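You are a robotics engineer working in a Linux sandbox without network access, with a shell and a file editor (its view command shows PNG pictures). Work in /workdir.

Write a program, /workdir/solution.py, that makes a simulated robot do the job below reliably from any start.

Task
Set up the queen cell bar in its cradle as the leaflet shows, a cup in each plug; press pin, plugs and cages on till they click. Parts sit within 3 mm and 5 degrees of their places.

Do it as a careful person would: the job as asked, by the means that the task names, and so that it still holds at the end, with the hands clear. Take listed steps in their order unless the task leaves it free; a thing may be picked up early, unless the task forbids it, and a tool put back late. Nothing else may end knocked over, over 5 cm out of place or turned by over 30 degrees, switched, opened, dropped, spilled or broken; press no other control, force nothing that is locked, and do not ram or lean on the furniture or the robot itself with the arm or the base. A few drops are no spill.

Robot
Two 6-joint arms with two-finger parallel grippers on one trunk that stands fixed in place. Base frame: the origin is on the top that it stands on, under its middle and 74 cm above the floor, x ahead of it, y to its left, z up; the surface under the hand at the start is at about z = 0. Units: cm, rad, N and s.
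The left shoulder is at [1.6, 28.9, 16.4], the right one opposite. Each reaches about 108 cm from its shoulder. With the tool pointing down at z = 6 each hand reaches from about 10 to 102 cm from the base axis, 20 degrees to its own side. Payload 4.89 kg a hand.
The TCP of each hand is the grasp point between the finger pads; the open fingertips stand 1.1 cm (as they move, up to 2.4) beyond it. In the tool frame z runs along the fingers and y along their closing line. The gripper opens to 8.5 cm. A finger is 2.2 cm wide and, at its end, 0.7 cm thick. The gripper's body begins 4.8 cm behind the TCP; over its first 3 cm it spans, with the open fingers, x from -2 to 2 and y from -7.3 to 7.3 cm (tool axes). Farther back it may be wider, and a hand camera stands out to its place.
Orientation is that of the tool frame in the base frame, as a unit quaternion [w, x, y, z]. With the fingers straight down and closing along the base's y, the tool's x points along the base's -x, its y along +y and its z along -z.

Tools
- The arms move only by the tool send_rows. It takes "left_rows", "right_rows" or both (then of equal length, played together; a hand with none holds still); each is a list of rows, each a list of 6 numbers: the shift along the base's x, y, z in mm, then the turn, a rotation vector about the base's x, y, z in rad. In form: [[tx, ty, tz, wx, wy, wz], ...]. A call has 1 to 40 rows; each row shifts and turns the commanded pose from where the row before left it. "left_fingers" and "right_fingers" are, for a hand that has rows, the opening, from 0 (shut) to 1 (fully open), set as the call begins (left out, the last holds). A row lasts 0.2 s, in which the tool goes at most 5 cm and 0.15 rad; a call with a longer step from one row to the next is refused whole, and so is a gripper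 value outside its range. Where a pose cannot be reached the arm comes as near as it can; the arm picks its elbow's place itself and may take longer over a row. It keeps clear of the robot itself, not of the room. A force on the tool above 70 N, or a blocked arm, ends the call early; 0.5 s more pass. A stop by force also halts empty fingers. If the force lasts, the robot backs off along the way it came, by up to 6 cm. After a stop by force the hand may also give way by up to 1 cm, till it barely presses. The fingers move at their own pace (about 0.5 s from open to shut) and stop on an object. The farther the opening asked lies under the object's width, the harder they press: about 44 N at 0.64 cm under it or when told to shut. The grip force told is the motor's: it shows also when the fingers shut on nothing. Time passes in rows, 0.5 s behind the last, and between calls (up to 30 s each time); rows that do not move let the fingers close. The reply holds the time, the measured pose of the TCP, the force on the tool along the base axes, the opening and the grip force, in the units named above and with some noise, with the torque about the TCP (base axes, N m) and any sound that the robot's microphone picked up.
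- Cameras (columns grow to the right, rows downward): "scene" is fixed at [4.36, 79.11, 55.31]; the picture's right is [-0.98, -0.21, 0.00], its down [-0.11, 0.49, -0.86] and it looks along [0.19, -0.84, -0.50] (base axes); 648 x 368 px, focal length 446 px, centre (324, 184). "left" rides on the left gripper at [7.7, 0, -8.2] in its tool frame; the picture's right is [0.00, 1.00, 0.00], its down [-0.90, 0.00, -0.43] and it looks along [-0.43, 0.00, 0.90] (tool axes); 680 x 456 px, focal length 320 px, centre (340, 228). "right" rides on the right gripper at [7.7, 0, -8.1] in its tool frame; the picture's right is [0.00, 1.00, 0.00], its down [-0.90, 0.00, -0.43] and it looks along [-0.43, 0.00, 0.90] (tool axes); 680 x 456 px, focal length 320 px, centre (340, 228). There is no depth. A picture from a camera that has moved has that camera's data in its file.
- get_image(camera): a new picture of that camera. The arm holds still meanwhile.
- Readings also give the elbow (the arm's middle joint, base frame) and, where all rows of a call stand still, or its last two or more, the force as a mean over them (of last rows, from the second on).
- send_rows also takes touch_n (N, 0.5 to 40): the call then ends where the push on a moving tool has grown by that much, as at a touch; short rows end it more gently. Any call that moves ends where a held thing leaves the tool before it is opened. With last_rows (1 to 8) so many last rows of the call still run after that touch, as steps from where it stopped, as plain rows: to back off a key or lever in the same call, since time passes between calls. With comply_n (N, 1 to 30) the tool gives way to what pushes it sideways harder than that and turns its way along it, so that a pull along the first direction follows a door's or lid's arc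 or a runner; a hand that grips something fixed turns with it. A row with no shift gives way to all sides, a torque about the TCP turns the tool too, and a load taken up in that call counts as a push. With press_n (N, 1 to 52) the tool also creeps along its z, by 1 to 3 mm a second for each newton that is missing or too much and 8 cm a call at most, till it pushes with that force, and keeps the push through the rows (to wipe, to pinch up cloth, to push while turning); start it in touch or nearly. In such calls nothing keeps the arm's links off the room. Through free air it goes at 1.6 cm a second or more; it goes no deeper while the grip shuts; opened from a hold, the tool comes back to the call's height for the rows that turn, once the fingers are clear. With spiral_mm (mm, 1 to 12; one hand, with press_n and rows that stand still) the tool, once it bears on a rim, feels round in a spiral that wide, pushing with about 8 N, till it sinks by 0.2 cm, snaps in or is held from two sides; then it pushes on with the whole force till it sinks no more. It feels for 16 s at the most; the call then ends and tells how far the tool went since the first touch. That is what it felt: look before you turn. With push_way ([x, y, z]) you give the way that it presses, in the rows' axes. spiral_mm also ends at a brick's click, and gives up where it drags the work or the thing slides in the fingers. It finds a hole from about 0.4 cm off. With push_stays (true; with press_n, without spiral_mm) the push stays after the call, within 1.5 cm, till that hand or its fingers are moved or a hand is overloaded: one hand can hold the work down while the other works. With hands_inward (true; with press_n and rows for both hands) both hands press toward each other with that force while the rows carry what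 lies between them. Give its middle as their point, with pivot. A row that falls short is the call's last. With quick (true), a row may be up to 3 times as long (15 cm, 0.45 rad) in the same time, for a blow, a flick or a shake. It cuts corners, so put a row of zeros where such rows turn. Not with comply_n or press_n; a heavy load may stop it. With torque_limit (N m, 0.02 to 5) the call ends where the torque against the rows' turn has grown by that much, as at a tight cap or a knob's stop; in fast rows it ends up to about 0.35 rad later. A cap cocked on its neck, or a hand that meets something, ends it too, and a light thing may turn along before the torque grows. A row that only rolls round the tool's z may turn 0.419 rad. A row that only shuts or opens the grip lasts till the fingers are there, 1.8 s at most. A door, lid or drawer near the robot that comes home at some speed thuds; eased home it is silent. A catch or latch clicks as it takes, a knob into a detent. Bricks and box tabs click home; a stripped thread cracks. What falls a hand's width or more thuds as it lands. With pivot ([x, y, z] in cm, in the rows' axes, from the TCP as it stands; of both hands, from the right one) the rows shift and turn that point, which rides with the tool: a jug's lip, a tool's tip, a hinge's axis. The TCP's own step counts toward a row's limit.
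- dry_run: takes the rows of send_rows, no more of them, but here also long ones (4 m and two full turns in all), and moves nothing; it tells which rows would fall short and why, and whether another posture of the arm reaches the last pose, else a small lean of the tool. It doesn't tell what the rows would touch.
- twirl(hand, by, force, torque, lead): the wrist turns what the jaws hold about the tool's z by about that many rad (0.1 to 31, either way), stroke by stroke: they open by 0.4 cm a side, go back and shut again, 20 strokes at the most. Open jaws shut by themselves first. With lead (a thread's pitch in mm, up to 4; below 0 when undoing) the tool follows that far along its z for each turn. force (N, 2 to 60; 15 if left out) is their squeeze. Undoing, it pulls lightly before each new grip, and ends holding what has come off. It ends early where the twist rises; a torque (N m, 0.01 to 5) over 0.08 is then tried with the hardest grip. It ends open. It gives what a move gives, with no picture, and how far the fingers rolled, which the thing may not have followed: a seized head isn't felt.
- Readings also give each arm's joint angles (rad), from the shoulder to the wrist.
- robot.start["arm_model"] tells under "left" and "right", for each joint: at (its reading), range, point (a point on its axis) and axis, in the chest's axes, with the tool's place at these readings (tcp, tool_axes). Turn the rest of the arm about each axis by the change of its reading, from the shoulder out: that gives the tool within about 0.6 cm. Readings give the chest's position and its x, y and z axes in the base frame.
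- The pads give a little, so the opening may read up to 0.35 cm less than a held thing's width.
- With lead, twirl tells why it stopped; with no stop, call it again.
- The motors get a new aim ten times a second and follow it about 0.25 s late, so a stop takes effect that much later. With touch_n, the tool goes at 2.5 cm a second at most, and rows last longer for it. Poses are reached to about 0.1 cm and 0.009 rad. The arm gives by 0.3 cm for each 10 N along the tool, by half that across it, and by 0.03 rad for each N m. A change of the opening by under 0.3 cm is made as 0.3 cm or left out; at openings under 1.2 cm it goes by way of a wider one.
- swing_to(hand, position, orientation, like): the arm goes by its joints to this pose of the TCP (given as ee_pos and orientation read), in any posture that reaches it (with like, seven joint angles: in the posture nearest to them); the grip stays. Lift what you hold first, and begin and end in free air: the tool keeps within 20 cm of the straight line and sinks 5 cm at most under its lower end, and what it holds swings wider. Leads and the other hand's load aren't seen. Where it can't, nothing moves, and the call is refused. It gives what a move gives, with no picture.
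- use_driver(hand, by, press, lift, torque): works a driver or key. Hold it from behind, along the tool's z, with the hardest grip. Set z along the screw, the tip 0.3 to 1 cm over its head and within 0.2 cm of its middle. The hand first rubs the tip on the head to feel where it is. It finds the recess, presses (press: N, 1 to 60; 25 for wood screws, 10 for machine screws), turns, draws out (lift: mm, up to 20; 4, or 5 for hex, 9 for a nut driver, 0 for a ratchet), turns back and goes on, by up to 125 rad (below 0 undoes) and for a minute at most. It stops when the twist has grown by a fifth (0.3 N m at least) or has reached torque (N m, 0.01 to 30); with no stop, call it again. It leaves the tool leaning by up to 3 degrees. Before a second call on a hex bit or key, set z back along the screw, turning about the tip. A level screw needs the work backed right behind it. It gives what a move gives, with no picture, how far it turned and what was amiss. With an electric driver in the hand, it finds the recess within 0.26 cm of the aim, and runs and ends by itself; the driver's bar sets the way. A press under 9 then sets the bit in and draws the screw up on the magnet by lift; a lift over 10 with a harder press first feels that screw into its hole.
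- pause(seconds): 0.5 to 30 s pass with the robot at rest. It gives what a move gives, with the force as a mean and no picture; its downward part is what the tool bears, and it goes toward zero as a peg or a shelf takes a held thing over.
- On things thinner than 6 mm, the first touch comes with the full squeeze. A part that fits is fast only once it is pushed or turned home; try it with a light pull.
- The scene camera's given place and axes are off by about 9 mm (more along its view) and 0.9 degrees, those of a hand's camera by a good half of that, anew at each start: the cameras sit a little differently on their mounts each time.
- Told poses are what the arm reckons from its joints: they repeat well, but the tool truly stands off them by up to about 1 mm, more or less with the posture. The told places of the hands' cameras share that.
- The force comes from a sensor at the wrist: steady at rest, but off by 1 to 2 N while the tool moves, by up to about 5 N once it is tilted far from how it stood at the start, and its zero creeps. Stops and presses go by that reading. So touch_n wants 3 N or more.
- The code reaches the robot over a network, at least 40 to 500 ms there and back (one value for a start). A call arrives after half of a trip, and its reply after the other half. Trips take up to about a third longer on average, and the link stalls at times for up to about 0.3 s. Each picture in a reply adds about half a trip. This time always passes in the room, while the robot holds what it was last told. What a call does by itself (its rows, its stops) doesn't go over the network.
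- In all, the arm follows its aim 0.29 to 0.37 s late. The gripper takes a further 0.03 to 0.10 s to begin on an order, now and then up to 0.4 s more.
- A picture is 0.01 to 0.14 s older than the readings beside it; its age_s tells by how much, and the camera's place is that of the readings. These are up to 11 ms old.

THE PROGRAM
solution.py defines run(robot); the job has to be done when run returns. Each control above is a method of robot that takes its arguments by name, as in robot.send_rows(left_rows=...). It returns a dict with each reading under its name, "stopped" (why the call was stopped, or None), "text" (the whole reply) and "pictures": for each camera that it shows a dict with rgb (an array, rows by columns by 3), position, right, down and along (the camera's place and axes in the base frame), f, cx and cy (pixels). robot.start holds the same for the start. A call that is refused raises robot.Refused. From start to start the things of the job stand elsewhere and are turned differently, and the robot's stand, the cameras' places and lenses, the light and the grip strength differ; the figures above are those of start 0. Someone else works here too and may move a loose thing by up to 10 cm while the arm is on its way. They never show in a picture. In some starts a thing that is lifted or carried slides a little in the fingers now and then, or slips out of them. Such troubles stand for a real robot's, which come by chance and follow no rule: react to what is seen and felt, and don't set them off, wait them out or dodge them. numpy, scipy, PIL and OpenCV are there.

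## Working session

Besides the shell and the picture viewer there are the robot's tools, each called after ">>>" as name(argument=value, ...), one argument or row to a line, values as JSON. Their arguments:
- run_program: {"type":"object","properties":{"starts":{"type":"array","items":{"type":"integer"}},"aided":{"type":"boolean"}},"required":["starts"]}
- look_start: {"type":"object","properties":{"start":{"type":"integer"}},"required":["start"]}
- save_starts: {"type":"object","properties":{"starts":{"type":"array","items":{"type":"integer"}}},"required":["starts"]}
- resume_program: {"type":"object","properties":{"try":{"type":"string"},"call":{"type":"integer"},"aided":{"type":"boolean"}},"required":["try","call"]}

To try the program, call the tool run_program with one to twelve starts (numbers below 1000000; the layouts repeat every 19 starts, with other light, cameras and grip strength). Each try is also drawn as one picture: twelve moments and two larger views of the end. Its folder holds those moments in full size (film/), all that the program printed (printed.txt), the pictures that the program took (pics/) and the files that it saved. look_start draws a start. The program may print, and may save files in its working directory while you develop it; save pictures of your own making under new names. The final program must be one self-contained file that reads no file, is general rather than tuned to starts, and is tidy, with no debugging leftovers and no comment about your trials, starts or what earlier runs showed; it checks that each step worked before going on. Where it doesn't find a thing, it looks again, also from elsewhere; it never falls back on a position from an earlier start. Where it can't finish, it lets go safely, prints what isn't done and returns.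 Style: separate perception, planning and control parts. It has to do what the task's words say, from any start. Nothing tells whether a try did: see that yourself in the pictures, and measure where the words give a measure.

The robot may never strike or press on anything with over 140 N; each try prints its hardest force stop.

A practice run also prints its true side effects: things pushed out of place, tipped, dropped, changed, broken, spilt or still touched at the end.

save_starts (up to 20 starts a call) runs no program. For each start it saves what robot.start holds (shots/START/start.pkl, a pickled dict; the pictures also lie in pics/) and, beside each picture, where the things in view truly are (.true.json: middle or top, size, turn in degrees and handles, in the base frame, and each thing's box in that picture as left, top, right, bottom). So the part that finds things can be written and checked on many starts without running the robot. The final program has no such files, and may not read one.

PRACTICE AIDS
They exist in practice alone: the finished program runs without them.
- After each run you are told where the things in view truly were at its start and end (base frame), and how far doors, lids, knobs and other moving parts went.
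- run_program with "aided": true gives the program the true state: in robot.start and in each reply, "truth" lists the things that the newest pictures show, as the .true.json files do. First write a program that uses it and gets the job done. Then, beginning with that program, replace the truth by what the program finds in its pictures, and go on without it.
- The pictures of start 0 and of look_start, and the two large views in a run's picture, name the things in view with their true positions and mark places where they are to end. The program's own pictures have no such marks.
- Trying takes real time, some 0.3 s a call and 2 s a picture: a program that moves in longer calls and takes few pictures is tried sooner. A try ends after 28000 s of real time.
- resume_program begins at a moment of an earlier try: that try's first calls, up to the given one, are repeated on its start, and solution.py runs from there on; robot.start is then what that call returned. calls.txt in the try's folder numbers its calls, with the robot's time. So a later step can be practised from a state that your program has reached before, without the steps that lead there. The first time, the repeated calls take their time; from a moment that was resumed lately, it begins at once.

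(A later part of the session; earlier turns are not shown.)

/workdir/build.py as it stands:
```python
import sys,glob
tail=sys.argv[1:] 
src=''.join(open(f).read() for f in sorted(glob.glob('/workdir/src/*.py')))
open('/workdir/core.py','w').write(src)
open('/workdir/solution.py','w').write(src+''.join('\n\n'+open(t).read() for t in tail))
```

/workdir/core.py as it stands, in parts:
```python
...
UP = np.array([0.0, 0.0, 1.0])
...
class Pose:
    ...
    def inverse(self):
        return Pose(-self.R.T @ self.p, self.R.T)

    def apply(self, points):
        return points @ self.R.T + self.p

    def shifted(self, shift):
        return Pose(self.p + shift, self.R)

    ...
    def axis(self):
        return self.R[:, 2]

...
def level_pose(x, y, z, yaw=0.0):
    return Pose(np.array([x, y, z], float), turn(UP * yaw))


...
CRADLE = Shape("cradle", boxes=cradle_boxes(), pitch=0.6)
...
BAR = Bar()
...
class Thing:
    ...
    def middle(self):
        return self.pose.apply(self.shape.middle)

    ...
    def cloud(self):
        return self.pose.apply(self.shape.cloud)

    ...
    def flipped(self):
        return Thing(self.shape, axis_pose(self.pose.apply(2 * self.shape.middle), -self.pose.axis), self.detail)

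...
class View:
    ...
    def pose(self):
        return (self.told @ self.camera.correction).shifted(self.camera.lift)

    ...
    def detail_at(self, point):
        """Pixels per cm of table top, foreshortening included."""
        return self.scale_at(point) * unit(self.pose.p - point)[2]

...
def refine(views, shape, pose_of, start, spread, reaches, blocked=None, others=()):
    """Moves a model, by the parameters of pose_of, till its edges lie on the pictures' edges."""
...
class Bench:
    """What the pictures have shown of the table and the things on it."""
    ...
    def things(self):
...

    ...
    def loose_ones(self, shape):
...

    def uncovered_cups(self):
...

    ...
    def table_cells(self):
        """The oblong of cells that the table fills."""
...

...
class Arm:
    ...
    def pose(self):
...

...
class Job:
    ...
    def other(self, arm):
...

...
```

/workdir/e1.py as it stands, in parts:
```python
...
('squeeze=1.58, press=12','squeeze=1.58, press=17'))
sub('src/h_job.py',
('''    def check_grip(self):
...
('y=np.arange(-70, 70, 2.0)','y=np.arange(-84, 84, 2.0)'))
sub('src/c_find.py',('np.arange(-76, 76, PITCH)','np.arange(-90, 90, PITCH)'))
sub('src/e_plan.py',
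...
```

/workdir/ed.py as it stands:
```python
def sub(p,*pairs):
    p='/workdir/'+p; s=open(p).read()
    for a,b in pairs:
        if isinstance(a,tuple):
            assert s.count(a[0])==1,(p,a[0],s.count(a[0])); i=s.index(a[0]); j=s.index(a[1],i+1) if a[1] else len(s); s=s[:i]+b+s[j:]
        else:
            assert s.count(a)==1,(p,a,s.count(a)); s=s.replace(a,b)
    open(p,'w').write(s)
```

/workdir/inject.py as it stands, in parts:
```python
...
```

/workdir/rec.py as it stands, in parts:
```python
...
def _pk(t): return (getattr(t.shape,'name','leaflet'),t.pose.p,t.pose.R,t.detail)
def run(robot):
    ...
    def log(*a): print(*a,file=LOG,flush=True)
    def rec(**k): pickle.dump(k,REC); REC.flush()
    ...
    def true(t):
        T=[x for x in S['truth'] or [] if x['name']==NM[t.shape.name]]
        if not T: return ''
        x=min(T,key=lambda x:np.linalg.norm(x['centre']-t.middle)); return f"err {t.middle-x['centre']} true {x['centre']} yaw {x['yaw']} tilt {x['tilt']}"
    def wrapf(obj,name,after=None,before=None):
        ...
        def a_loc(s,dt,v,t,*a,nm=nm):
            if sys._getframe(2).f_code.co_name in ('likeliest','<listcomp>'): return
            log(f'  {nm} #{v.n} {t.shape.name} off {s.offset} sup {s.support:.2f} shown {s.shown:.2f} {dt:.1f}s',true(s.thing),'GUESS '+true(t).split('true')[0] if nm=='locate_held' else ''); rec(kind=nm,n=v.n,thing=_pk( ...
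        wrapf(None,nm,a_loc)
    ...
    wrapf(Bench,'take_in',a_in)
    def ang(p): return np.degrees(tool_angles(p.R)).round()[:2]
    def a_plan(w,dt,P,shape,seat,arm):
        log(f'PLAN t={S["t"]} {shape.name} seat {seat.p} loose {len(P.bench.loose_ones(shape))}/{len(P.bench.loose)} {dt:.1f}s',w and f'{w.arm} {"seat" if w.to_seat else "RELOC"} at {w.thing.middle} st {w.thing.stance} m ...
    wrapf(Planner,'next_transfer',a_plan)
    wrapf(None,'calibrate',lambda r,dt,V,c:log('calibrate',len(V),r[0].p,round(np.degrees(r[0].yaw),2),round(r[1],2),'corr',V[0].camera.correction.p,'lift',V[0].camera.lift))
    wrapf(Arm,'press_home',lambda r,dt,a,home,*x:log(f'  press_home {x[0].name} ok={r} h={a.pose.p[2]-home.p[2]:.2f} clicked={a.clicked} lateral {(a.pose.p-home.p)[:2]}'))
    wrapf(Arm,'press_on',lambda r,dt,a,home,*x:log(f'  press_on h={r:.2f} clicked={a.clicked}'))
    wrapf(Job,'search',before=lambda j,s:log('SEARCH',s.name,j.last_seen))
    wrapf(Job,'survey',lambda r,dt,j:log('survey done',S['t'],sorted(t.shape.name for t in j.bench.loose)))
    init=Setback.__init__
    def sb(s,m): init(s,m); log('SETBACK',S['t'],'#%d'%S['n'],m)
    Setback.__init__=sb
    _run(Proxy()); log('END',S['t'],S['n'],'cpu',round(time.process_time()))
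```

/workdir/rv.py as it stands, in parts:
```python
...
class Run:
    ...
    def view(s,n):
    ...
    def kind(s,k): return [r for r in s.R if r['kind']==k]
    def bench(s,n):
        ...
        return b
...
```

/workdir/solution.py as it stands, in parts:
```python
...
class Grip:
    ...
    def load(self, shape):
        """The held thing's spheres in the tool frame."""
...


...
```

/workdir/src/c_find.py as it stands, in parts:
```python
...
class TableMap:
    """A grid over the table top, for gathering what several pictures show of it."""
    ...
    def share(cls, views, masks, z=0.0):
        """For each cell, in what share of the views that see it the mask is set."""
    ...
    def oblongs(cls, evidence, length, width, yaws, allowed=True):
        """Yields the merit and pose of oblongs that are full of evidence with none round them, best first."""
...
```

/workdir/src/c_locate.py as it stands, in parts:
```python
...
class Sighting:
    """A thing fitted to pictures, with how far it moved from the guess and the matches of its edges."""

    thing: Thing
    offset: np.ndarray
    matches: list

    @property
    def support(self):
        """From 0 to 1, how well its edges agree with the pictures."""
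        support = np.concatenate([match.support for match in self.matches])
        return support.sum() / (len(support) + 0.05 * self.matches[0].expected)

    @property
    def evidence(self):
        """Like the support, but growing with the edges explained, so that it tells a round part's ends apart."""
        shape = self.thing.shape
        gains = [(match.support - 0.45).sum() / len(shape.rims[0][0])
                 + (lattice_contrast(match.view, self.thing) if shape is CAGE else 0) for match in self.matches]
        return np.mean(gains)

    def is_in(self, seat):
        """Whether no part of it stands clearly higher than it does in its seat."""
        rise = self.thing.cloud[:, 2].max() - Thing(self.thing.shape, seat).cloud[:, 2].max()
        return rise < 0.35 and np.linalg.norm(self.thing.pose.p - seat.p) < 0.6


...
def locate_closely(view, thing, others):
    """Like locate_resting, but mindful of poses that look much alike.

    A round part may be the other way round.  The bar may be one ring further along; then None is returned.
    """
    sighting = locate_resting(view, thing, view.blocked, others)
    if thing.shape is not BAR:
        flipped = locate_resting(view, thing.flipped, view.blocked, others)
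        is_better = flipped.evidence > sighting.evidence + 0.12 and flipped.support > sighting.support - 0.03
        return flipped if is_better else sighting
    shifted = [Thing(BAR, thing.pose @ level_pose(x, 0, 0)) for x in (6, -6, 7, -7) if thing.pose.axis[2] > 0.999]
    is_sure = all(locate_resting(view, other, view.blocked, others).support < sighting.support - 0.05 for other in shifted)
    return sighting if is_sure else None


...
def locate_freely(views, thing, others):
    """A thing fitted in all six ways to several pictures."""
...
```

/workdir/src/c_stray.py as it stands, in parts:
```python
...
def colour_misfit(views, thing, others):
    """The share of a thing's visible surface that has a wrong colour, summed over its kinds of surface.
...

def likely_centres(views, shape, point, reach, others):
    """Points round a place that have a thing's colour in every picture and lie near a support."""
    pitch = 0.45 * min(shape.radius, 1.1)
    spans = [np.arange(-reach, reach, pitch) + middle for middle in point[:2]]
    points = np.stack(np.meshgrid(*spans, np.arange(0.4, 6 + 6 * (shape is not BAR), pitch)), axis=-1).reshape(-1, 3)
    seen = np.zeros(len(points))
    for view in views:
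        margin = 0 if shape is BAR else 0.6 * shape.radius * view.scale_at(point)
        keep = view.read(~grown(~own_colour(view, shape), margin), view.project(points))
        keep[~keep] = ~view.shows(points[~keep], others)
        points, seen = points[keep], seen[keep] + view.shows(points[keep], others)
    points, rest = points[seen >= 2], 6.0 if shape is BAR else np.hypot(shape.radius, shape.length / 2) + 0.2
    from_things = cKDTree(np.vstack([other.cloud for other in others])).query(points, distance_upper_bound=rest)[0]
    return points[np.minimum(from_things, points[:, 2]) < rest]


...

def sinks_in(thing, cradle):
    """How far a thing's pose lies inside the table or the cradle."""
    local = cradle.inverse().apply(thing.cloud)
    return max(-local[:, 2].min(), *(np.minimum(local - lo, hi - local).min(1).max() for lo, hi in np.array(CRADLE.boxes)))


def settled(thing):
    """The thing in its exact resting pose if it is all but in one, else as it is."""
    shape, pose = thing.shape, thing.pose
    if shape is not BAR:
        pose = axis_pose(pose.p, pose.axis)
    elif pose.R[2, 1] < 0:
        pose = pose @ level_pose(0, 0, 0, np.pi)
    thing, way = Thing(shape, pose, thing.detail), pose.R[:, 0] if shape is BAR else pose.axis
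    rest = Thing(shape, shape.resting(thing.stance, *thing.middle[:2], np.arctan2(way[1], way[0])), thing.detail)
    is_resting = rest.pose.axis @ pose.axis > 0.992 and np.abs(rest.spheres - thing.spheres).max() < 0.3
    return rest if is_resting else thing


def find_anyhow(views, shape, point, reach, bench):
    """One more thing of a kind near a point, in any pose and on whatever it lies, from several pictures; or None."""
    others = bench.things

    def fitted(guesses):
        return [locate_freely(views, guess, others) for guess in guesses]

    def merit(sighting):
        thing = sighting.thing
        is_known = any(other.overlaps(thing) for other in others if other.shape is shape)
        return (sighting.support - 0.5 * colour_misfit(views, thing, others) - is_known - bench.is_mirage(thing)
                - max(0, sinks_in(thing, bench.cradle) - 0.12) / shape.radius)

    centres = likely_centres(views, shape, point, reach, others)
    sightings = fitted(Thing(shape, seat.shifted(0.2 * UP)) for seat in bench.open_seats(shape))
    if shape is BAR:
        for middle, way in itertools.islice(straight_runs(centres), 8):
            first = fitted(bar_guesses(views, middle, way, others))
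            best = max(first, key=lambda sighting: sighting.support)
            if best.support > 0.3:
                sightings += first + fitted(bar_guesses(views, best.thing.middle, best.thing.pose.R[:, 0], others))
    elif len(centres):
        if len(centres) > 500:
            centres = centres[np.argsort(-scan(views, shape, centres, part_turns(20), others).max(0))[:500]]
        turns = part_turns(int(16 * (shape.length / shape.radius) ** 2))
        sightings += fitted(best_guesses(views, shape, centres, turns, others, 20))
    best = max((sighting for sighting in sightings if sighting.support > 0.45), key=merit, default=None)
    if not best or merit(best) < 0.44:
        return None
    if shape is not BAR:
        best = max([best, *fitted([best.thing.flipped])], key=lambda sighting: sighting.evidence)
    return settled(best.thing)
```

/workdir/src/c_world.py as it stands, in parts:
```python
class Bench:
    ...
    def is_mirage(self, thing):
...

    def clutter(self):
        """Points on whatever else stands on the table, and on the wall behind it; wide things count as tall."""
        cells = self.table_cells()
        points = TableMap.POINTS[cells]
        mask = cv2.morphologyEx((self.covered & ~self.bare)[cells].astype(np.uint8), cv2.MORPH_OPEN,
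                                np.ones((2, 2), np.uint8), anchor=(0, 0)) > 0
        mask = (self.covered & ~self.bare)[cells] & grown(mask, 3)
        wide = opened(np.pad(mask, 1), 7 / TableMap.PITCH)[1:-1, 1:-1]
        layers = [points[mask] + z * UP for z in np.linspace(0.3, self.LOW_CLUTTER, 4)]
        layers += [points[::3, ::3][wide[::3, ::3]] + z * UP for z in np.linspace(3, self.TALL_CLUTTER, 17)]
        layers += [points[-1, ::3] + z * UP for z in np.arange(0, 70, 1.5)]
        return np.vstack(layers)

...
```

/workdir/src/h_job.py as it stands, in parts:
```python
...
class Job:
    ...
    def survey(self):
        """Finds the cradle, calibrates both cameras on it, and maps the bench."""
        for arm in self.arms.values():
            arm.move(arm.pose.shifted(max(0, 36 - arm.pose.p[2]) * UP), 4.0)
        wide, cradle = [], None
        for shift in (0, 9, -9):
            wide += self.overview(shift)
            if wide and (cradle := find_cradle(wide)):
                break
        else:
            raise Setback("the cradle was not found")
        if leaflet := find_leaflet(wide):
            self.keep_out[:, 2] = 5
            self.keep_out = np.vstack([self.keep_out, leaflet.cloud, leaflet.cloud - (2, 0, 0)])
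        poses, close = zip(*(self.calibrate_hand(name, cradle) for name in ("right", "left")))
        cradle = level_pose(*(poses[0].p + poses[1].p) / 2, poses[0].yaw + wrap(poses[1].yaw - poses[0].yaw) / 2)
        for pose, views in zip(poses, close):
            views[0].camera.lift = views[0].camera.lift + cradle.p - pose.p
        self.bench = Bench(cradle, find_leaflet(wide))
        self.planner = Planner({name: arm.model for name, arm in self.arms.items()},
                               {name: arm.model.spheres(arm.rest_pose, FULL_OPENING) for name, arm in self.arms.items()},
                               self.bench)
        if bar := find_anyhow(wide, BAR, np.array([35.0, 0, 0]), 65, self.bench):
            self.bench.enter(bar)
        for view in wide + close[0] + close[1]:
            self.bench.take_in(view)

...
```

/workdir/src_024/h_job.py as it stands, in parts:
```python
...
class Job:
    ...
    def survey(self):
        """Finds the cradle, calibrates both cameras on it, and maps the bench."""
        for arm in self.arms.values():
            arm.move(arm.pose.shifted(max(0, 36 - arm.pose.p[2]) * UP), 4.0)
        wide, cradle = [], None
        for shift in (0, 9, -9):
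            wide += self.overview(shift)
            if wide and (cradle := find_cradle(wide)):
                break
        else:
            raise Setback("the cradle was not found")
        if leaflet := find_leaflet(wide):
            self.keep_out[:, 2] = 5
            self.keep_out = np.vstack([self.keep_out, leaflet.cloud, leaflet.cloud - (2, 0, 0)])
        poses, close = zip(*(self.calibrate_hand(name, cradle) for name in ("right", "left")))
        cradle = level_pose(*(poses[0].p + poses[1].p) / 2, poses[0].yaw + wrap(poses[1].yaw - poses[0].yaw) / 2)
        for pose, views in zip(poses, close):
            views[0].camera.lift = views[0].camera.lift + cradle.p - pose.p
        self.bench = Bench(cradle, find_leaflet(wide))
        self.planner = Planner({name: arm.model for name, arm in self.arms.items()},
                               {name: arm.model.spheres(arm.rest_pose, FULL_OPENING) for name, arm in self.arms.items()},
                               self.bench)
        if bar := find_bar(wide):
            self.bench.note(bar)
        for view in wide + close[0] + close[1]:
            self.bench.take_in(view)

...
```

View /workdir/v/m.jpg

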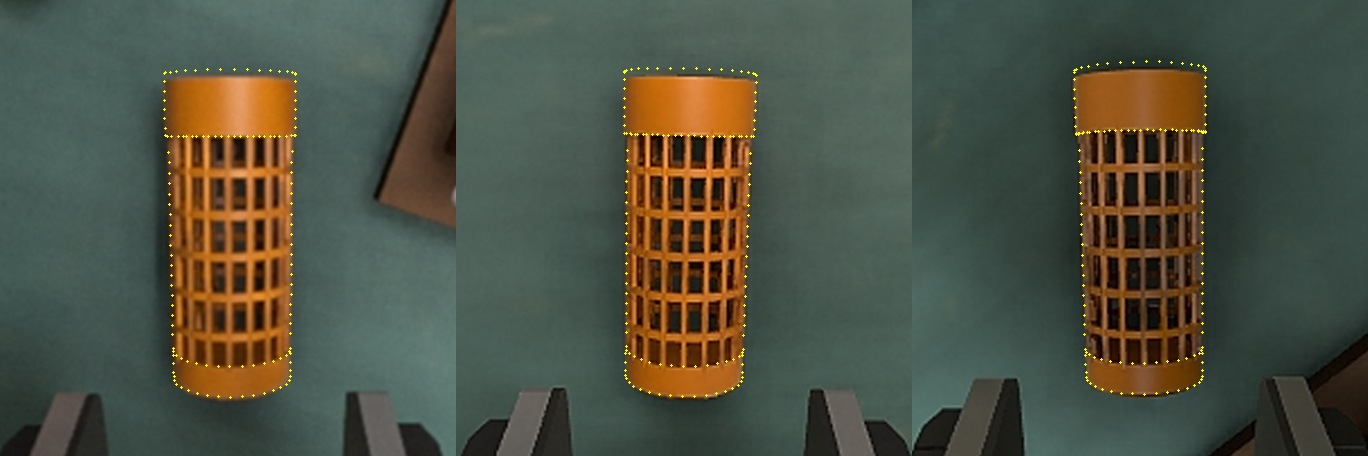

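```bash
cd /workdir; python - <<'E'
from ed import sub
sub('src/c_locate.py',
('''        is_better = flipped.evidence > sighting.evidence + 0.12 and flipped.support > sighting.support - 0.03
        return flipped if is_better else sighting
''','''        return flipped if flipped.outdoes(sighting) else sighting
'''),
('''    def is_in(self, seat):''','''    def outdoes(self, other):
        return self.evidence > other.evidence + 0.12 and self.support > other.support - 0.03

    def is_in(self, seat):'''))
sub('src/c_stray.py',
('''    if shape is not BAR:
        best = max([best, *fitted([best.thing.flipped])], key=lambda sighting: sighting.evidence)
''','''    if shape is not BAR and (flipped := locate_freely(views, best.thing.flipped, others)).outdoes(best):
        best = flipped
'''))
E
python build.py; cat > t24.py <<'E'
# the bar in the survey's wide views
from rv import *
for d in sys.argv[1:]:
  for dd in sorted(glob.glob(f'/workdir/runs/{d}*')):
    R=Run(dd[14:]); n=[k for k in sorted(R.V) if R.V[k]['pic']['position'][2]>38 and k<=8]
    V=[R.view(k) for k in n]; B=R.bench(R.kind('bench')[0]['n']); b=Bench(B.cradle,B.fixed[1] if len(B.fixed)>1 else None)
    x=[x for v in V for x in v.truth if x['name']=='cell bar'][0]
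    t=time.process_time(); f=find_anyhow(V,BAR,np.array([35.,0,0]),65,b); dt=time.process_time()-t
    if f:
        s=locate_freely(V,f,b.fixed); print(dd[14:],len(V),x['centre'],'err',(f.pose.apply(.9*UP)-x['centre']).round(2),'flat',f.pose.axis[2]>.999,'sup %.2f mis %.2f %.0fs'%(s.support,colour_misfit(V,f,b.fixed),dt),flush=True)
    else: print(dd[14:],len(V),x['centre'],'NONE %.0fs'%dt,flush=True)
E
(python t24.py 024 017 > v/a.txt 2>&1 &  python t24.py 018 021 > v/b.txt 2>&1; wait); cat v/a.txt v/b.txt
```

```text
024_start12 8 [44.1, -27.1, 0.9] NONE 24s
024_start24 8 [23.5, 5.4, 0.9] err [-0.1   0.08  0.  ] flat True sup 0.77 mis 0.20 26s
024_start25 8 [20.1, 0.2, 0.9] err [ 57.25 -39.14   2.7 ] flat False sup 0.65 mis 0.22 25s
024_start26 8 [22.2, 19.7, 0.9] NONE 22s
024_start28 8 [13.9, -3.5, 0.9] NONE 24s
024_start29 8 [11.0, -20.7, 0.9] NONE 24s
024_start30 8 [51.9, 5.7, 0.9] NONE 24s
024_start31 8 [44.1, -27.1, 0.9] NONE 23s
024_start32 8 [12.6, -24.2, 0.9] NONE 24s
024_start33 8 [18.7, -0.7, 0.9] NONE 22s
024_start34 8 [16.9, 13.2, 0.9] NONE 23s
024_start35 8 [16.9, 5.5, 0.9] NONE 25s
017_start1 8 [12.4, -19.2, 0.9] err [63.23 42.36  4.46] flat False sup 0.53 mis 0.12 22s
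017_start2 8 [29.5, -9.6, 0.9] err [-0.03  0.02  0.  ] flat True sup 0.84 mis 0.10 23s
017_start3 8 [43.5, -24.4, 0.9] NONE 23s
017_start4 8 [22.6, -12.1, 0.9] NONE 23s
017_start5 8 [23.5, 5.4, 0.9] err [-0.07  0.11  0.  ] flat True sup 0.78 mis 0.19 26s
017_start6 8 [20.1, 0.2, 0.9] NONE 22s
017_start7 8 [22.2, 19.7, 0.9] err [56.42 18.02  1.4 ] flat False sup 0.67 mis 0.18 23s
017_start9 8 [13.9, -3.5, 0.9] NONE 21s
018_start10 8 [11.0, -20.7, 0.9] NONE 26s
018_start11 8 [51.9, 5.7, 0.9] err [ 24.5  -44.22   3.67] flat False sup 0.65 mis 0.23 24s
018_start12 8 [44.1, -27.1, 0.9] NONE 25s
018_start13 8 [12.6, -24.2, 0.9] err [65.83 61.77  1.79] flat False sup 0.64 mis 0.13 25s
018_start14 8 [18.7, -0.7, 0.9] NONE 24s
018_start15 8 [16.9, 13.2, 0.9] NONE 24s
018_start16 8 [16.9, 5.5, 0.9] err [0.04 0.05 0.  ] flat True sup 0.84 mis 0.17 29s
018_start17 8 [16.6, -16.3, 0.9] NONE 23s
018_start18 8 [32.3, 12.7, 0.9] NONE 25s
018_start27 8 [21.4, -15.1, 0.9] err [ 51.29 -24.25   2.92] flat False sup 0.62 mis 0.22 23s
018_start6 8 [20.1, 0.2, 0.9] err [ 57.54 -38.7    2.54] flat False sup 0.60 mis 0.24 23s
018_start7 8 [22.2, 19.7, 0.9] err [54.1 17.1  3.7] flat False sup 0.65 mis 0.17 22s
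021_start12 8 [44.1, -27.1, 0.9] err [28.1  33.41  3.31] flat False sup 0.63 mis 0.25 22s
021_start13 8 [12.6, -24.2, 0.9] NONE 20s
021_start17 8 [16.6, -16.3, 0.9] NONE 21s
021_start20 8 [12.4, -19.2, 0.9] NONE 24s
021_start21 8 [29.5, -9.6, 0.9] err [0.04 0.01 0.  ] flat True sup 0.84 mis 0.20 25s
021_start22 8 [43.5, -24.4, 0.9] err [0.04 0.04 0.  ] flat True sup 0.67 mis 0.14 25s
021_start23 8 [22.6, -12.1, 0.9] err [55.53 47.9   2.07] flat False sup 0.67 mis 0.19 22s
021_start7 8 [22.2, 19.7, 0.9] NONE 24s
```

```bash
cd /workdir; grep -n "def fit_bar" -A48 src_024/c_find.py; python - <<'E'
from rv import *
for d in ('024_start12','024_start24','024_start31','024_start33','021_start22'):
    R=Run(d); b=R.bench(20); c=b.table_cells(); P=TableMap.POINTS[c]; print(d,P[0,0],P[-1,-1],b.cradle.p,np.degrees(b.cradle.yaw))
E
```

```text
104:def fit_bar(views, pose, level, reaches=(5, 4, 3, 2, 2), blocked=None):
105-    """The bar lying level near this pose, and how well the pictures bear it out."""
106-    def pose_of(x):
107-        return level_pose(x[0], x[1], level, x[2])
108-
109-    x, matches = refine(views, BAR, pose_of, [*pose.p[:2], pose.yaw], [1, 1, 0.1], reaches, blocked)
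110-    support = np.concatenate([match.support for match in matches])
111-    on_rings = np.concatenate([match.points[:, 2] > 1.5 for match in matches])
112-    quality = min(support[on_rings].mean(), support.mean()) if on_rings.sum() > 20 else 0.0
113-    return Thing(BAR, pose_of(x), views[0].detail_at(pose.p)), quality
114-
115-
116-def find_bar(views):
117-    wood = TableMap.share(views, [view.colours["cream"] | view.colours["brown"] for view in views], 0.9)
118-    places = TableMap.oblongs(wood, 29.2, 2.7, np.radians(np.arange(0, 180, 1.5)))
119-    for merit, pose in itertools.islice(places, 8):
120-        if merit > 0.4:
121-            fits = [fit_bar(views, pose.shifted(along * pose.R[:, 0]), 0.0) for along in (-1.4, -0.7, 0, 0.7, 1.4)]
122-            bar, quality = max(fits, key=lambda fit: fit[1])
123-            if quality > 0.5:
124-                return bar
125-    return None
126-
127-
128-DIRECTIONS = np.array([heading(a)[:2] for a in np.arange(24) * np.pi / 12])
129-
130-
131-def part_masks(view, shape):
132-    """Yields masks in which such a part may stand out, ever stricter so as to part it from neighbours."""
133-    colours, blue = view.colours, view.blueness
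134-    if shape is PIN:
135-        yield colours["blue"]
136-        yield blue > 0.18
137-    elif shape is PLUG:
138-        for limit in (-1, -0.22, -0.18, -0.14):
139-            yield opened(colours["cream"] & (blue > limit), 3)
140-    elif shape is CUP:
141-        yield ~colours["table"] & ~opened(colours["cream"], 3) & ~colours["blue"] | colours["brown"]
142-        yield closed(colours["brown"], 5)
143-    else:
144-        yield opened(closed(~colours["table"], 5), 5)
145-        for limit in (-0.3, -0.42, -0.55, -0.75):
146-            yield opened(closed(~colours["table"] & (blue < limit), 7), 5)
147-
148-
149-def patches(view, shape, mask, ignored):
150-    """Yields the pixels of each whole patch of the mask that has this part's size and colour."""
151-    count, labels, stats, centres = cv2.connectedComponentsWithStats((mask & ~ignored).astype(np.uint8))
152-    for i in range(1, count):
024_start12 [ -1.6 -90.    0. ] [74.  75.2  0. ] [ 32.518 -34.954   0.   ] 90.05905145685257
024_start24 [ -2.  -61.6   0. ] [74.  75.2  0. ] [32.491 -4.99   0.   ] 90.0314858599082
024_start31 [ -0.4 -90.    0. ] [74.  74.4  0. ] [ 32.505 -35.009   0.   ] 89.96380644899016
024_start33 [ -0.4 -61.6   0. ] [74.  74.4  0. ] [32.497 -4.995  0.   ] 90.02154448047798
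021_start22 [ -1.6 -62.    0. ] [74.  75.6  0. ] [32.538 -4.967  0.   ] 90.10114140221938
```

```bash
cd /workdir; python - <<'E'
from ed import sub
sub('src/c_find.py',
('DIRECTIONS = np.array(','''def fit_level_bar(views, pose):
    """The bar lying upright near this pose, and how well the pictures bear out both its rings and the whole."""
    def pose_of(x):
        return level_pose(x[0], x[1], 0, x[2])

    x, matches = refine(views, BAR, pose_of, [*pose.p[:2], pose.yaw], [1, 1, 0.1], (5, 4, 3, 2, 2))
    support = np.concatenate([match.support for match in matches])
    on_rings = np.concatenate([match.points[:, 2] > 1.5 for match in matches])
    quality = min(support[on_rings].mean(), support.mean()) if on_rings.sum() > 20 else 0.0
    return Thing(BAR, pose_of(x), views[0].detail_at(pose.p)), quality


def find_bar(views):
    """The bar if it lies upright on the table."""
    wood = TableMap.share(views, [view.colours["cream"] | view.colours["brown"] for view in views], 0.9)
    for merit, pose in itertools.islice(TableMap.oblongs(wood, 29.2, 2.7, np.radians(np.arange(0, 180, 1.5))), 8):
        if merit > 0.4:
            fits = [fit_level_bar(views, pose.shifted(along * pose.R[:, 0])) for along in (-1.4, -0.7, 0, 0.7, 1.4)]
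            bar, quality = max(fits, key=lambda fit: fit[1])
            if quality > 0.5:
                return bar
    return None


DIRECTIONS = np.array('''))
sub('src/h_job.py',('find_anyhow(wide, BAR, np.array([35.0, 0, 0]), 65, self.bench)','find_bar(wide)'))
sub('src/c_world.py',
('''    def clutter(self):''','''    def is_over_table(self, points):
        first, last = TableMap.POINTS[self.table_cells()][(0, -1), (0, -1), :2]
        return ((points[:, :2] > first - 1) & (points[:, :2] < last)).all(1)

    def clutter(self):'''))
sub('src/c_stray.py',
('''    centres = likely_centres(views, shape, point, reach, others)
''','''    centres = likely_centres(views, shape, point, reach, others)
    centres = centres[bench.is_over_table(centres)]
'''),
('''        return (sighting.support - 0.5 * colour_misfit(views, thing, others) - is_known - bench.is_mirage(thing)
''','''        is_ruled_out = is_known or bench.is_mirage(thing) or bench.is_over_table(thing.cloud).mean() < 0.8
        return (sighting.support - 0.5 * colour_misfit(views, thing, others) - is_ruled_out
'''))
E
python build.py; cat > t24.py <<'E'
# the bar in the survey's wide views; false finds among the other things
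from rv import *
for d in sys.argv[1:]:
  for dd in sorted(glob.glob(f'/workdir/runs/{d}*')):
    R=Run(dd[14:]); n=[k for k in sorted(R.V) if R.V[k]['pic']['position'][2]>38 and k<=8]
    V=[R.view(k) for k in n]; b=R.bench(R.kind('locate_resting')[0]['n']-1)
    x=[x for v in V for x in v.truth if x['name']=='cell bar'][0]
    f=find_bar(V); print(dd[14:],'err',(f.pose.apply(.9*UP)-x['centre']).round(2),end=' | ')
    o=[x for v in V for x in v.truth if x['name']=='top bar'][0]['centre']
    for p in (np.array([32.,o[1],0]),np.array([55.,b.cradle.p[1],0])):
        t=time.process_time(); f=find_anyhow(V,BAR,p,30,b); dt=time.process_time()-t
        if f: s=locate_freely(V,f,b.fixed); print('FALSE',f.middle.round(1),f.pose.axis.round(1),'sup %.2f mis %.2f %.0fs'%(s.support,colour_misfit(V,f,b.fixed),dt),end=' | ')
        else: print('none %.0fs'%dt,end=' | ')
    print(flush=True)
E
(python t24.py 024 > v/a.txt 2>&1 &  python t24.py 021 > v/b.txt 2>&1; wait); cat v/a.txt v/b.txt
```

```text
Still running in the background as job /tmp/bash_jobs.1000/80c49c42cc6f (pid 6754).
```

```bash
cd /workdir; python - <<'E'
from ed import sub
sub('rec.py',
("""if sys._getframe(2).f_code.co_name in ('likeliest','<listcomp>'): return""","""if sys._getframe(2).f_code.co_name in ('likeliest','<listcomp>','<genexpr>'): return"""),
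(" shown {s.shown:.2f} {dt:.1f}s'"," ev {s.evidence:.2f} st {s.thing.stance} {dt:.1f}s'"),
("err {t.middle-x['centre']} true","err {(t.pose.apply(.9*UP) if t.shape is BAR else t.middle)-x['centre']} true"),
("    def a_plan(w,dt,P,shape,seat,arm):\n","    def a_plan(w,dt,P,things,seat,arm):\n        shape=things[0].shape\n"),
("""    wrapf(Job,'search',before=lambda j,s:log('SEARCH',s.name,j.last_seen))
""","""    wrapf(Job,'search',before=lambda j,s:log('SEARCH ALL',s.name))
    wrapf(Job,'search_round',lambda r,dt,j,s,p,c,n=5:log('  search_round',s.name,p,c,n,'->',r,'#%d'%S['n'],[f'{t.middle} st {t.stance} {true(t)}' for t in j.bench.loose_ones(s)[-1:]]))
    wrapf(Job,'find_fallen',before=lambda j,s,p:log('FALLEN',s.name,p,'#%d'%S['n']))
    wrapf(Job,'check_bar',lambda r,dt,j:log('check_bar',r,'#%d'%S['n']))
    wrapf(Job,'check_cups',lambda r,dt,j:log('check_cups',len(j.bench.uncovered_cups()),'#%d'%S['n']))
    def a_any(t,dt,V,shape,point,reach,b):
        log(f'  find_anyhow {shape.name} {[v.n for v in V]} {dt:.0f}s',t and f'{t.middle} axis {t.pose.axis} {true(t)}'); rec(kind='anyhow',n=V[-1].n,views=[v.n for v in V],point=point,shape=shape.name,found=t and _pk(t))
    wrapf(None,'find_anyhow',a_any)
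    def a_free(s,dt,V,t,o):
        if sys._getframe(2).f_code.co_name=='bar_sightings': log(f'  bar seen {[v.n for v in V]} off {s.offset} sup {s.support:.2f} in={s.is_in(t.pose)} rise {s.thing.cloud[:,2].max()-t.cloud[:,2].max():.2f}',true(s.thing))
    wrapf(None,'locate_freely',a_free)
    for nm in ('putting_aside','righting','clearing'): wrapf(Planner,nm,lambda w,dt,P,t,nm=nm:log('  '+nm,t.shape.name,t.middle,t.pose.axis,f'{dt:.0f}s',w and f'{w.arm} m={w.merit:.2f} to {w.place.pose.p} {w.place.pose.axis}'))
"""))
sub('rec.py',("""        T=[x for x in S['truth'] or [] if x['name']==NM[t.shape.name]]""","""        T=[x for x in S['truth'] or [] if x['name']==NM[t.shape.name]]"""))
E
cat > exp_drop.py <<'E'
# practice only: up to three drops a run, the kinds chosen by the start
_plain=run
def run(robot):
    key=int(round(abs(robot.start['scene_key'] if 'scene_key' in robot.start else robot.start['pictures']['scene']['position'][0])*1000))
    global RNG; RNG=np.random.default_rng(key)
    left=dict(bar=int(RNG.random()<.6),pin=int(RNG.random()<.5),plug=1,cup=1,cage=int(RNG.random()<.7))
    def chance(job,shape):
        if left[shape.name] and RNG.random()<(.4 if shape.name in('plug','cup','cage') else 1): left[shape.name]-=1; return 1.0
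        return 0.0
    FAULT.update(chance=chance,span=(0.4,1.0)); _plain(robot)
E
sleep 240; cat v/a.txt v/b.txt
```

```text
024_start12 err [0.06 0.12 0.  ] | none 38s | FALSE [72.8 -6.6  3.5] [ 0.7  0.  -0.7] sup 0.69 mis 0.16 46s | 
024_start24 err [-0.08  0.08 -0.  ] | none 31s | none 23s | 
024_start25 err [-0.03 -0.02  0.  ] | FALSE [33.9 65.   2.1] [ 1.  -0.  -0.2] sup 0.69 mis 0.37 32s | FALSE [ 72.1 -34.7   8.8] [ 0.5 -0.7 -0.5] sup 0.62 mis 0.23 26s | 
024_start26 err [-0.    0.05  0.  ] | none 29s | none 27s | 
024_start28 err [-0.03  0.04  0.  ] | none 34s | none 24s | 
024_start29 err [0.03 0.14 0.  ] | none 34s | none 26s | 
024_start30 err [-0.02  0.02  0.  ] | none 30s | none 34s | 
024_start31 err [0.05 0.03 0.  ] | FALSE [52.1 51.2  3.2] [ 0.3  0.1 -1. ] sup 0.62 mis 0.28 38s | FALSE [72.   5.5  4.5] [ 0.6  0.2 -0.7] sup 0.62 mis 0.31 40s | 
024_start32 err [-0.13  0.18  0.  ] | FALSE [49.3 51.2  3. ] [ 0.3 -0.1 -0.9] sup 0.57 mis 0.28 30s | none 26s | 
024_start33 err [-0.04  0.    0.  ] | none 30s | none 25s | 
024_start34 err [0.   0.08 0.  ] | FALSE [33.9 65.1  2.2] [ 1.  -0.  -0.1] sup 0.71 mis 0.44 30s | FALSE [78.1 38.   3.1] [ 0.7  0.1 -0.7] sup 0.56 mis 0.14 28s | 
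024_start35 err [-0.09  0.04  0.  ] | none 31s | none 18s | 
021_start12 err [0.04 0.13 0.  ] | FALSE [52.5 47.1  2.2] [ 0.3 -0.  -1. ] sup 0.60 mis 0.26 35s | FALSE [71.7 -5.2  4.8] [ 0.7 -0.  -0.7] sup 0.66 mis 0.10 45s | 
Traceback (most recent call last):
  File "/workdir/t24.py", line 6, in <module>
    V=[R.view(k) for k in n]; b=R.bench(R.kind('locate_resting')[0]['n']-1)
                                        ~~~~~~~~~~~~~~~~~~~~~~~~^^^
IndexError: list index out of range
```

```bash
cd /workdir; python - <<'E'
from ed import sub
sub('src/c_stray.py',
(('def sinks_in(','def settled('),'''def off_its_support(thing, cradle, supports):
    """How far a thing's pose lies inside the table or the cradle, or else floats clear of all."""
    local = cradle.inverse().apply(thing.cloud)
    lowest = local[:, 2].min()
    depth = max(-lowest, *(np.minimum(local - lo, hi - local).min(1).max() for lo, hi in np.array(CRADLE.boxes)))
    return max(0, depth - 0.12, min(lowest, supports.query(thing.cloud)[0].min()) - 0.35)


'''),
('''def likely_centres(views, shape, point, reach, others):''','''def likely_centres(views, shape, point, reach, others, supports):'''),
('''    from_things = cKDTree(np.vstack([other.cloud for other in others])).query(points, distance_upper_bound=rest)[0]
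    return points[np.minimum(from_things, points[:, 2]) < rest]
''','''    return points[np.minimum(supports.query(points, distance_upper_bound=rest)[0], points[:, 2]) < rest]
'''),
('    others = bench.things\n','    others = bench.things\n    supports = cKDTree(np.vstack([other.cloud for other in others]))\n'),
('max(0, sinks_in(thing, bench.cradle) - 0.12) / shape.radius)','off_its_support(thing, bench.cradle, supports) / shape.radius)'),
('likely_centres(views, shape, point, reach, others)\n    centres','likely_centres(views, shape, point, reach, others, supports)\n    centres'))
E
python build.py; cat > t20.py <<'E'
from rv import *
def ring(s):
    sup=np.concatenate([m.support for m in s.matches]); on=np.concatenate([m.points[:,2]>1.5 for m in s.matches]); return on.sum(),sup[on].mean().round(2)
for s in map(int,sys.argv[1:]):
    R=Run(f'022_start{s}'); N=max(R.V); n0=R.kind('locate_resting')[-1]['n']; V=[R.view(n) for n in range(n0+1,N+1)]; b=R.bench(N)
    x=[x for v in V for x in v.truth if x['name']=='cell bar'][-1]
    for use in (V,V[:3]):
        t=time.process_time(); f=find_anyhow(use,BAR,b.cradle.p,30,b); dt=time.process_time()-t
        if not f: print(s,len(use),x['centre'],x['tilt'],'NONE',flush=True); continue
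        g=locate_freely(use,f,b.things)
        print(s,len(use),x['centre'],x['tilt'],f'{dt:.0f}s',(f.pose.apply(.9*UP)-x['centre']).round(1),f'tilt {np.degrees(np.arccos(min(1,f.pose.axis[2]))):.0f} sup {g.support:.2f} mis {colour_misfit(use,f,b.things):.2f}',ring(g),flush=True)
E
cat > t24.py <<'E'
from rv import *
def ring(s):
    sup=np.concatenate([m.support for m in s.matches]); on=np.concatenate([m.points[:,2]>1.5 for m in s.matches]); return on.sum(),sup[on].mean().round(2)
for d,ks in (('024_start12',(1,)),('024_start25',(0,1)),('024_start31',(0,1)),('024_start32',(0,)),('024_start34',(0,1)),('021_start12',(0,1))):
    R=Run(d); n=[k for k in sorted(R.V) if R.V[k]['pic']['position'][2]>38 and k<=8]
    V=[R.view(k) for k in n]; b=R.bench(R.kind('locate_resting')[0]['n']-1)
    o=[x for v in V for x in v.truth if x['name']=='top bar'][0]['centre']
    for k in ks:
        p=(np.array([32.,o[1],0]),np.array([55.,b.cradle.p[1],0]))[k]
        f=find_anyhow(V,BAR,p,30,b)
        if f: s=locate_freely(V,f,b.things); print(d,'FALSE',f.middle.round(1),f.pose.axis.round(1),'sup %.2f mis %.2f'%(s.support,colour_misfit(V,f,b.things)),ring(s),flush=True)
        else: print(d,'none',flush=True)
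E
(timeout 560 python t24.py > v/a.txt 2>&1 &  timeout 560 python t20.py 0 1 3 4 5 6 7 9 10 11 13 14 > v/b.txt 2>&1; wait); cat v/a.txt v/b.txt
```

```text
024_start12 FALSE [67.4 -5.9  5.8] [ 0.7  0.2 -0.7] sup 0.63 mis 0.28 (np.int64(22), np.float64(0.96))
024_start25 none
024_start25 none
024_start31 none
024_start31 none
024_start32 none
024_start34 none
024_start34 none
021_start12 FALSE [52.5 47.1  2.2] [ 0.3 -0.  -1. ] sup 0.60 mis 0.26 (np.int64(21), np.float64(0.68))
021_start12 FALSE [67.5 -7.5  5.7] [ 0.6  0.2 -0.7] sup 0.60 mis 0.22 (np.int64(18), np.float64(0.93))
0 5 [31.8, -8.1, 0.9] 0 17s [-0.  0.  0.] tilt 0 sup 0.72 mis 0.27 (np.int64(614), np.float64(0.76))
0 3 [31.8, -8.1, 0.9] 0 9s [0. 0. 0.] tilt 0 sup 0.71 mis 0.23 (np.int64(396), np.float64(0.78))
1 5 [33.5, -19.1, 2.7] 7 21s [0. 0. 0.] tilt 7 sup 0.67 mis 0.25 (np.int64(647), np.float64(0.69))
1 3 [33.5, -19.1, 2.7] 7 14s [0. 0. 0.] tilt 7 sup 0.69 mis 0.21 (np.int64(383), np.float64(0.7))
3 4 [38.8, -8.3, 1.0] 179 15s [ 0.   0.  -0.1] tilt 180 sup 0.87 mis 0.14 (np.int64(63), np.float64(0.73))
3 3 [38.8, -8.3, 1.0] 179 13s [ 0.   0.  -0.1] tilt 180 sup 0.87 mis 0.10 (np.int64(47), np.float64(0.75))
4 4 [30.1, -9.9, 0.9] 0 14s [ 0.1 -0.   0. ] tilt 0 sup 0.77 mis 0.23 (np.int64(509), np.float64(0.82))
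4 3 [30.1, -9.9, 0.9] 0 11s [ 0.1 -0.1 -0. ] tilt 0 sup 0.77 mis 0.23 (np.int64(396), np.float64(0.84))
5 4 [30.0, -2.3, 3.4] 6 20s [ 0.1  0.  -0. ] tilt 6 sup 0.79 mis 0.24 (np.int64(523), np.float64(0.79))
5 3 [30.0, -2.3, 3.4] 6 14s [ 0.  0. -0.] tilt 6 sup 0.80 mis 0.22 (np.int64(396), np.float64(0.79))
6 5 [32.3, 0.3, 1.3] 90 15s [ 0.1  0.  -0. ] tilt 90 sup 0.76 mis 0.36 (np.int64(395), np.float64(0.63))
6 3 [32.3, 0.3, 1.3] 90 10s [ 0.1  0.  -0. ] tilt 90 sup 0.77 mis 0.46 (np.int64(301), np.float64(0.66))
7 4 [37.5, -10.0, 3.5] 0 15s [-0. -0. -0.] tilt 0 sup 0.84 mis 0.09 (np.int64(528), np.float64(0.84))
7 3 [37.5, -10.0, 3.5] 0 12s [-0. -0. -0.] tilt 0 sup 0.84 mis 0.10 (np.int64(396), np.float64(0.84))
9 5 [29.7, -1.2, 0.9] 0 19s [0. 0. 0.] tilt 0 sup 0.85 mis 0.23 (np.int64(610), np.float64(0.86))
9 3 [29.7, -1.2, 0.9] 0 10s [0. 0. 0.] tilt 0 sup 0.86 mis 0.18 (np.int64(396), np.float64(0.86))
10 4 [26.6, -9.4, 2.0] 25 14s [ 0.1  0.  -0. ] tilt 25 sup 0.73 mis 0.11 (np.int64(494), np.float64(0.78))
10 3 [26.6, -9.4, 2.0] 25 11s [0.1 0.  0. ] tilt 25 sup 0.72 mis 0.12 (np.int64(362), np.float64(0.77))
11 5 [47.0, 2.8, 1.3] 90 18s [-0.  -0.1 -0. ] tilt 90 sup 0.91 mis 0.21 (np.int64(183), np.float64(0.74))
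11 3 [47.0, 2.8, 1.3] 90 10s [-0.1 -0.1 -0. ] tilt 90 sup 0.92 mis 0.13 (np.int64(111), np.float64(0.76))
13 4 [28.2, -15.3, 1.4] 5 11s [ 0.  0. -0.] tilt 4 sup 0.71 mis 0.27 (np.int64(469), np.float64(0.77))
13 3 [28.2, -15.3, 1.4] 5 11s [ 0.  0. -0.] tilt 4 sup 0.72 mis 0.31 (np.int64(363), np.float64(0.79))
14 4 [32.6, -5.0, 3.7] 11 15s [-0.  0.  0.] tilt 11 sup 0.73 mis 0.23 (np.int64(528), np.float64(0.79))
14 3 [32.6, -5.0, 3.7] 11 10s [-0.   0.1  0. ] tilt 11 sup 0.73 mis 0.22 (np.int64(396), np.float64(0.79))
```

```bash
cd /workdir; python - <<'E'
from ed import sub
sub('src/c_locate.py',
('''    def outdoes(self''','''    @property
    def is_telling(self):
        """Any strip of wood may pass for the bar unless its rings are in sight."""
        return self.thing.shape is not BAR or sum((match.points[:, 2] > 1.5).sum() for match in self.matches) > 35

    def outdoes(self'''))
sub('src/c_stray.py',('if sighting.support > 0.45), key=merit','if sighting.support > 0.45 and sighting.is_telling), key=merit'))
E
python build.py inject.py exp_drop.py rec.py; python -m pyflakes solution.py 2>&1 | head; python - <<'E'
import pickle; s=pickle.load(open('/workdir/shots/0/start.pkl','rb')); print(s['pictures']['scene']['position'])
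E
```

```text
python3.13: No module named pyflakes
[ 4.36 79.11 55.31]
```

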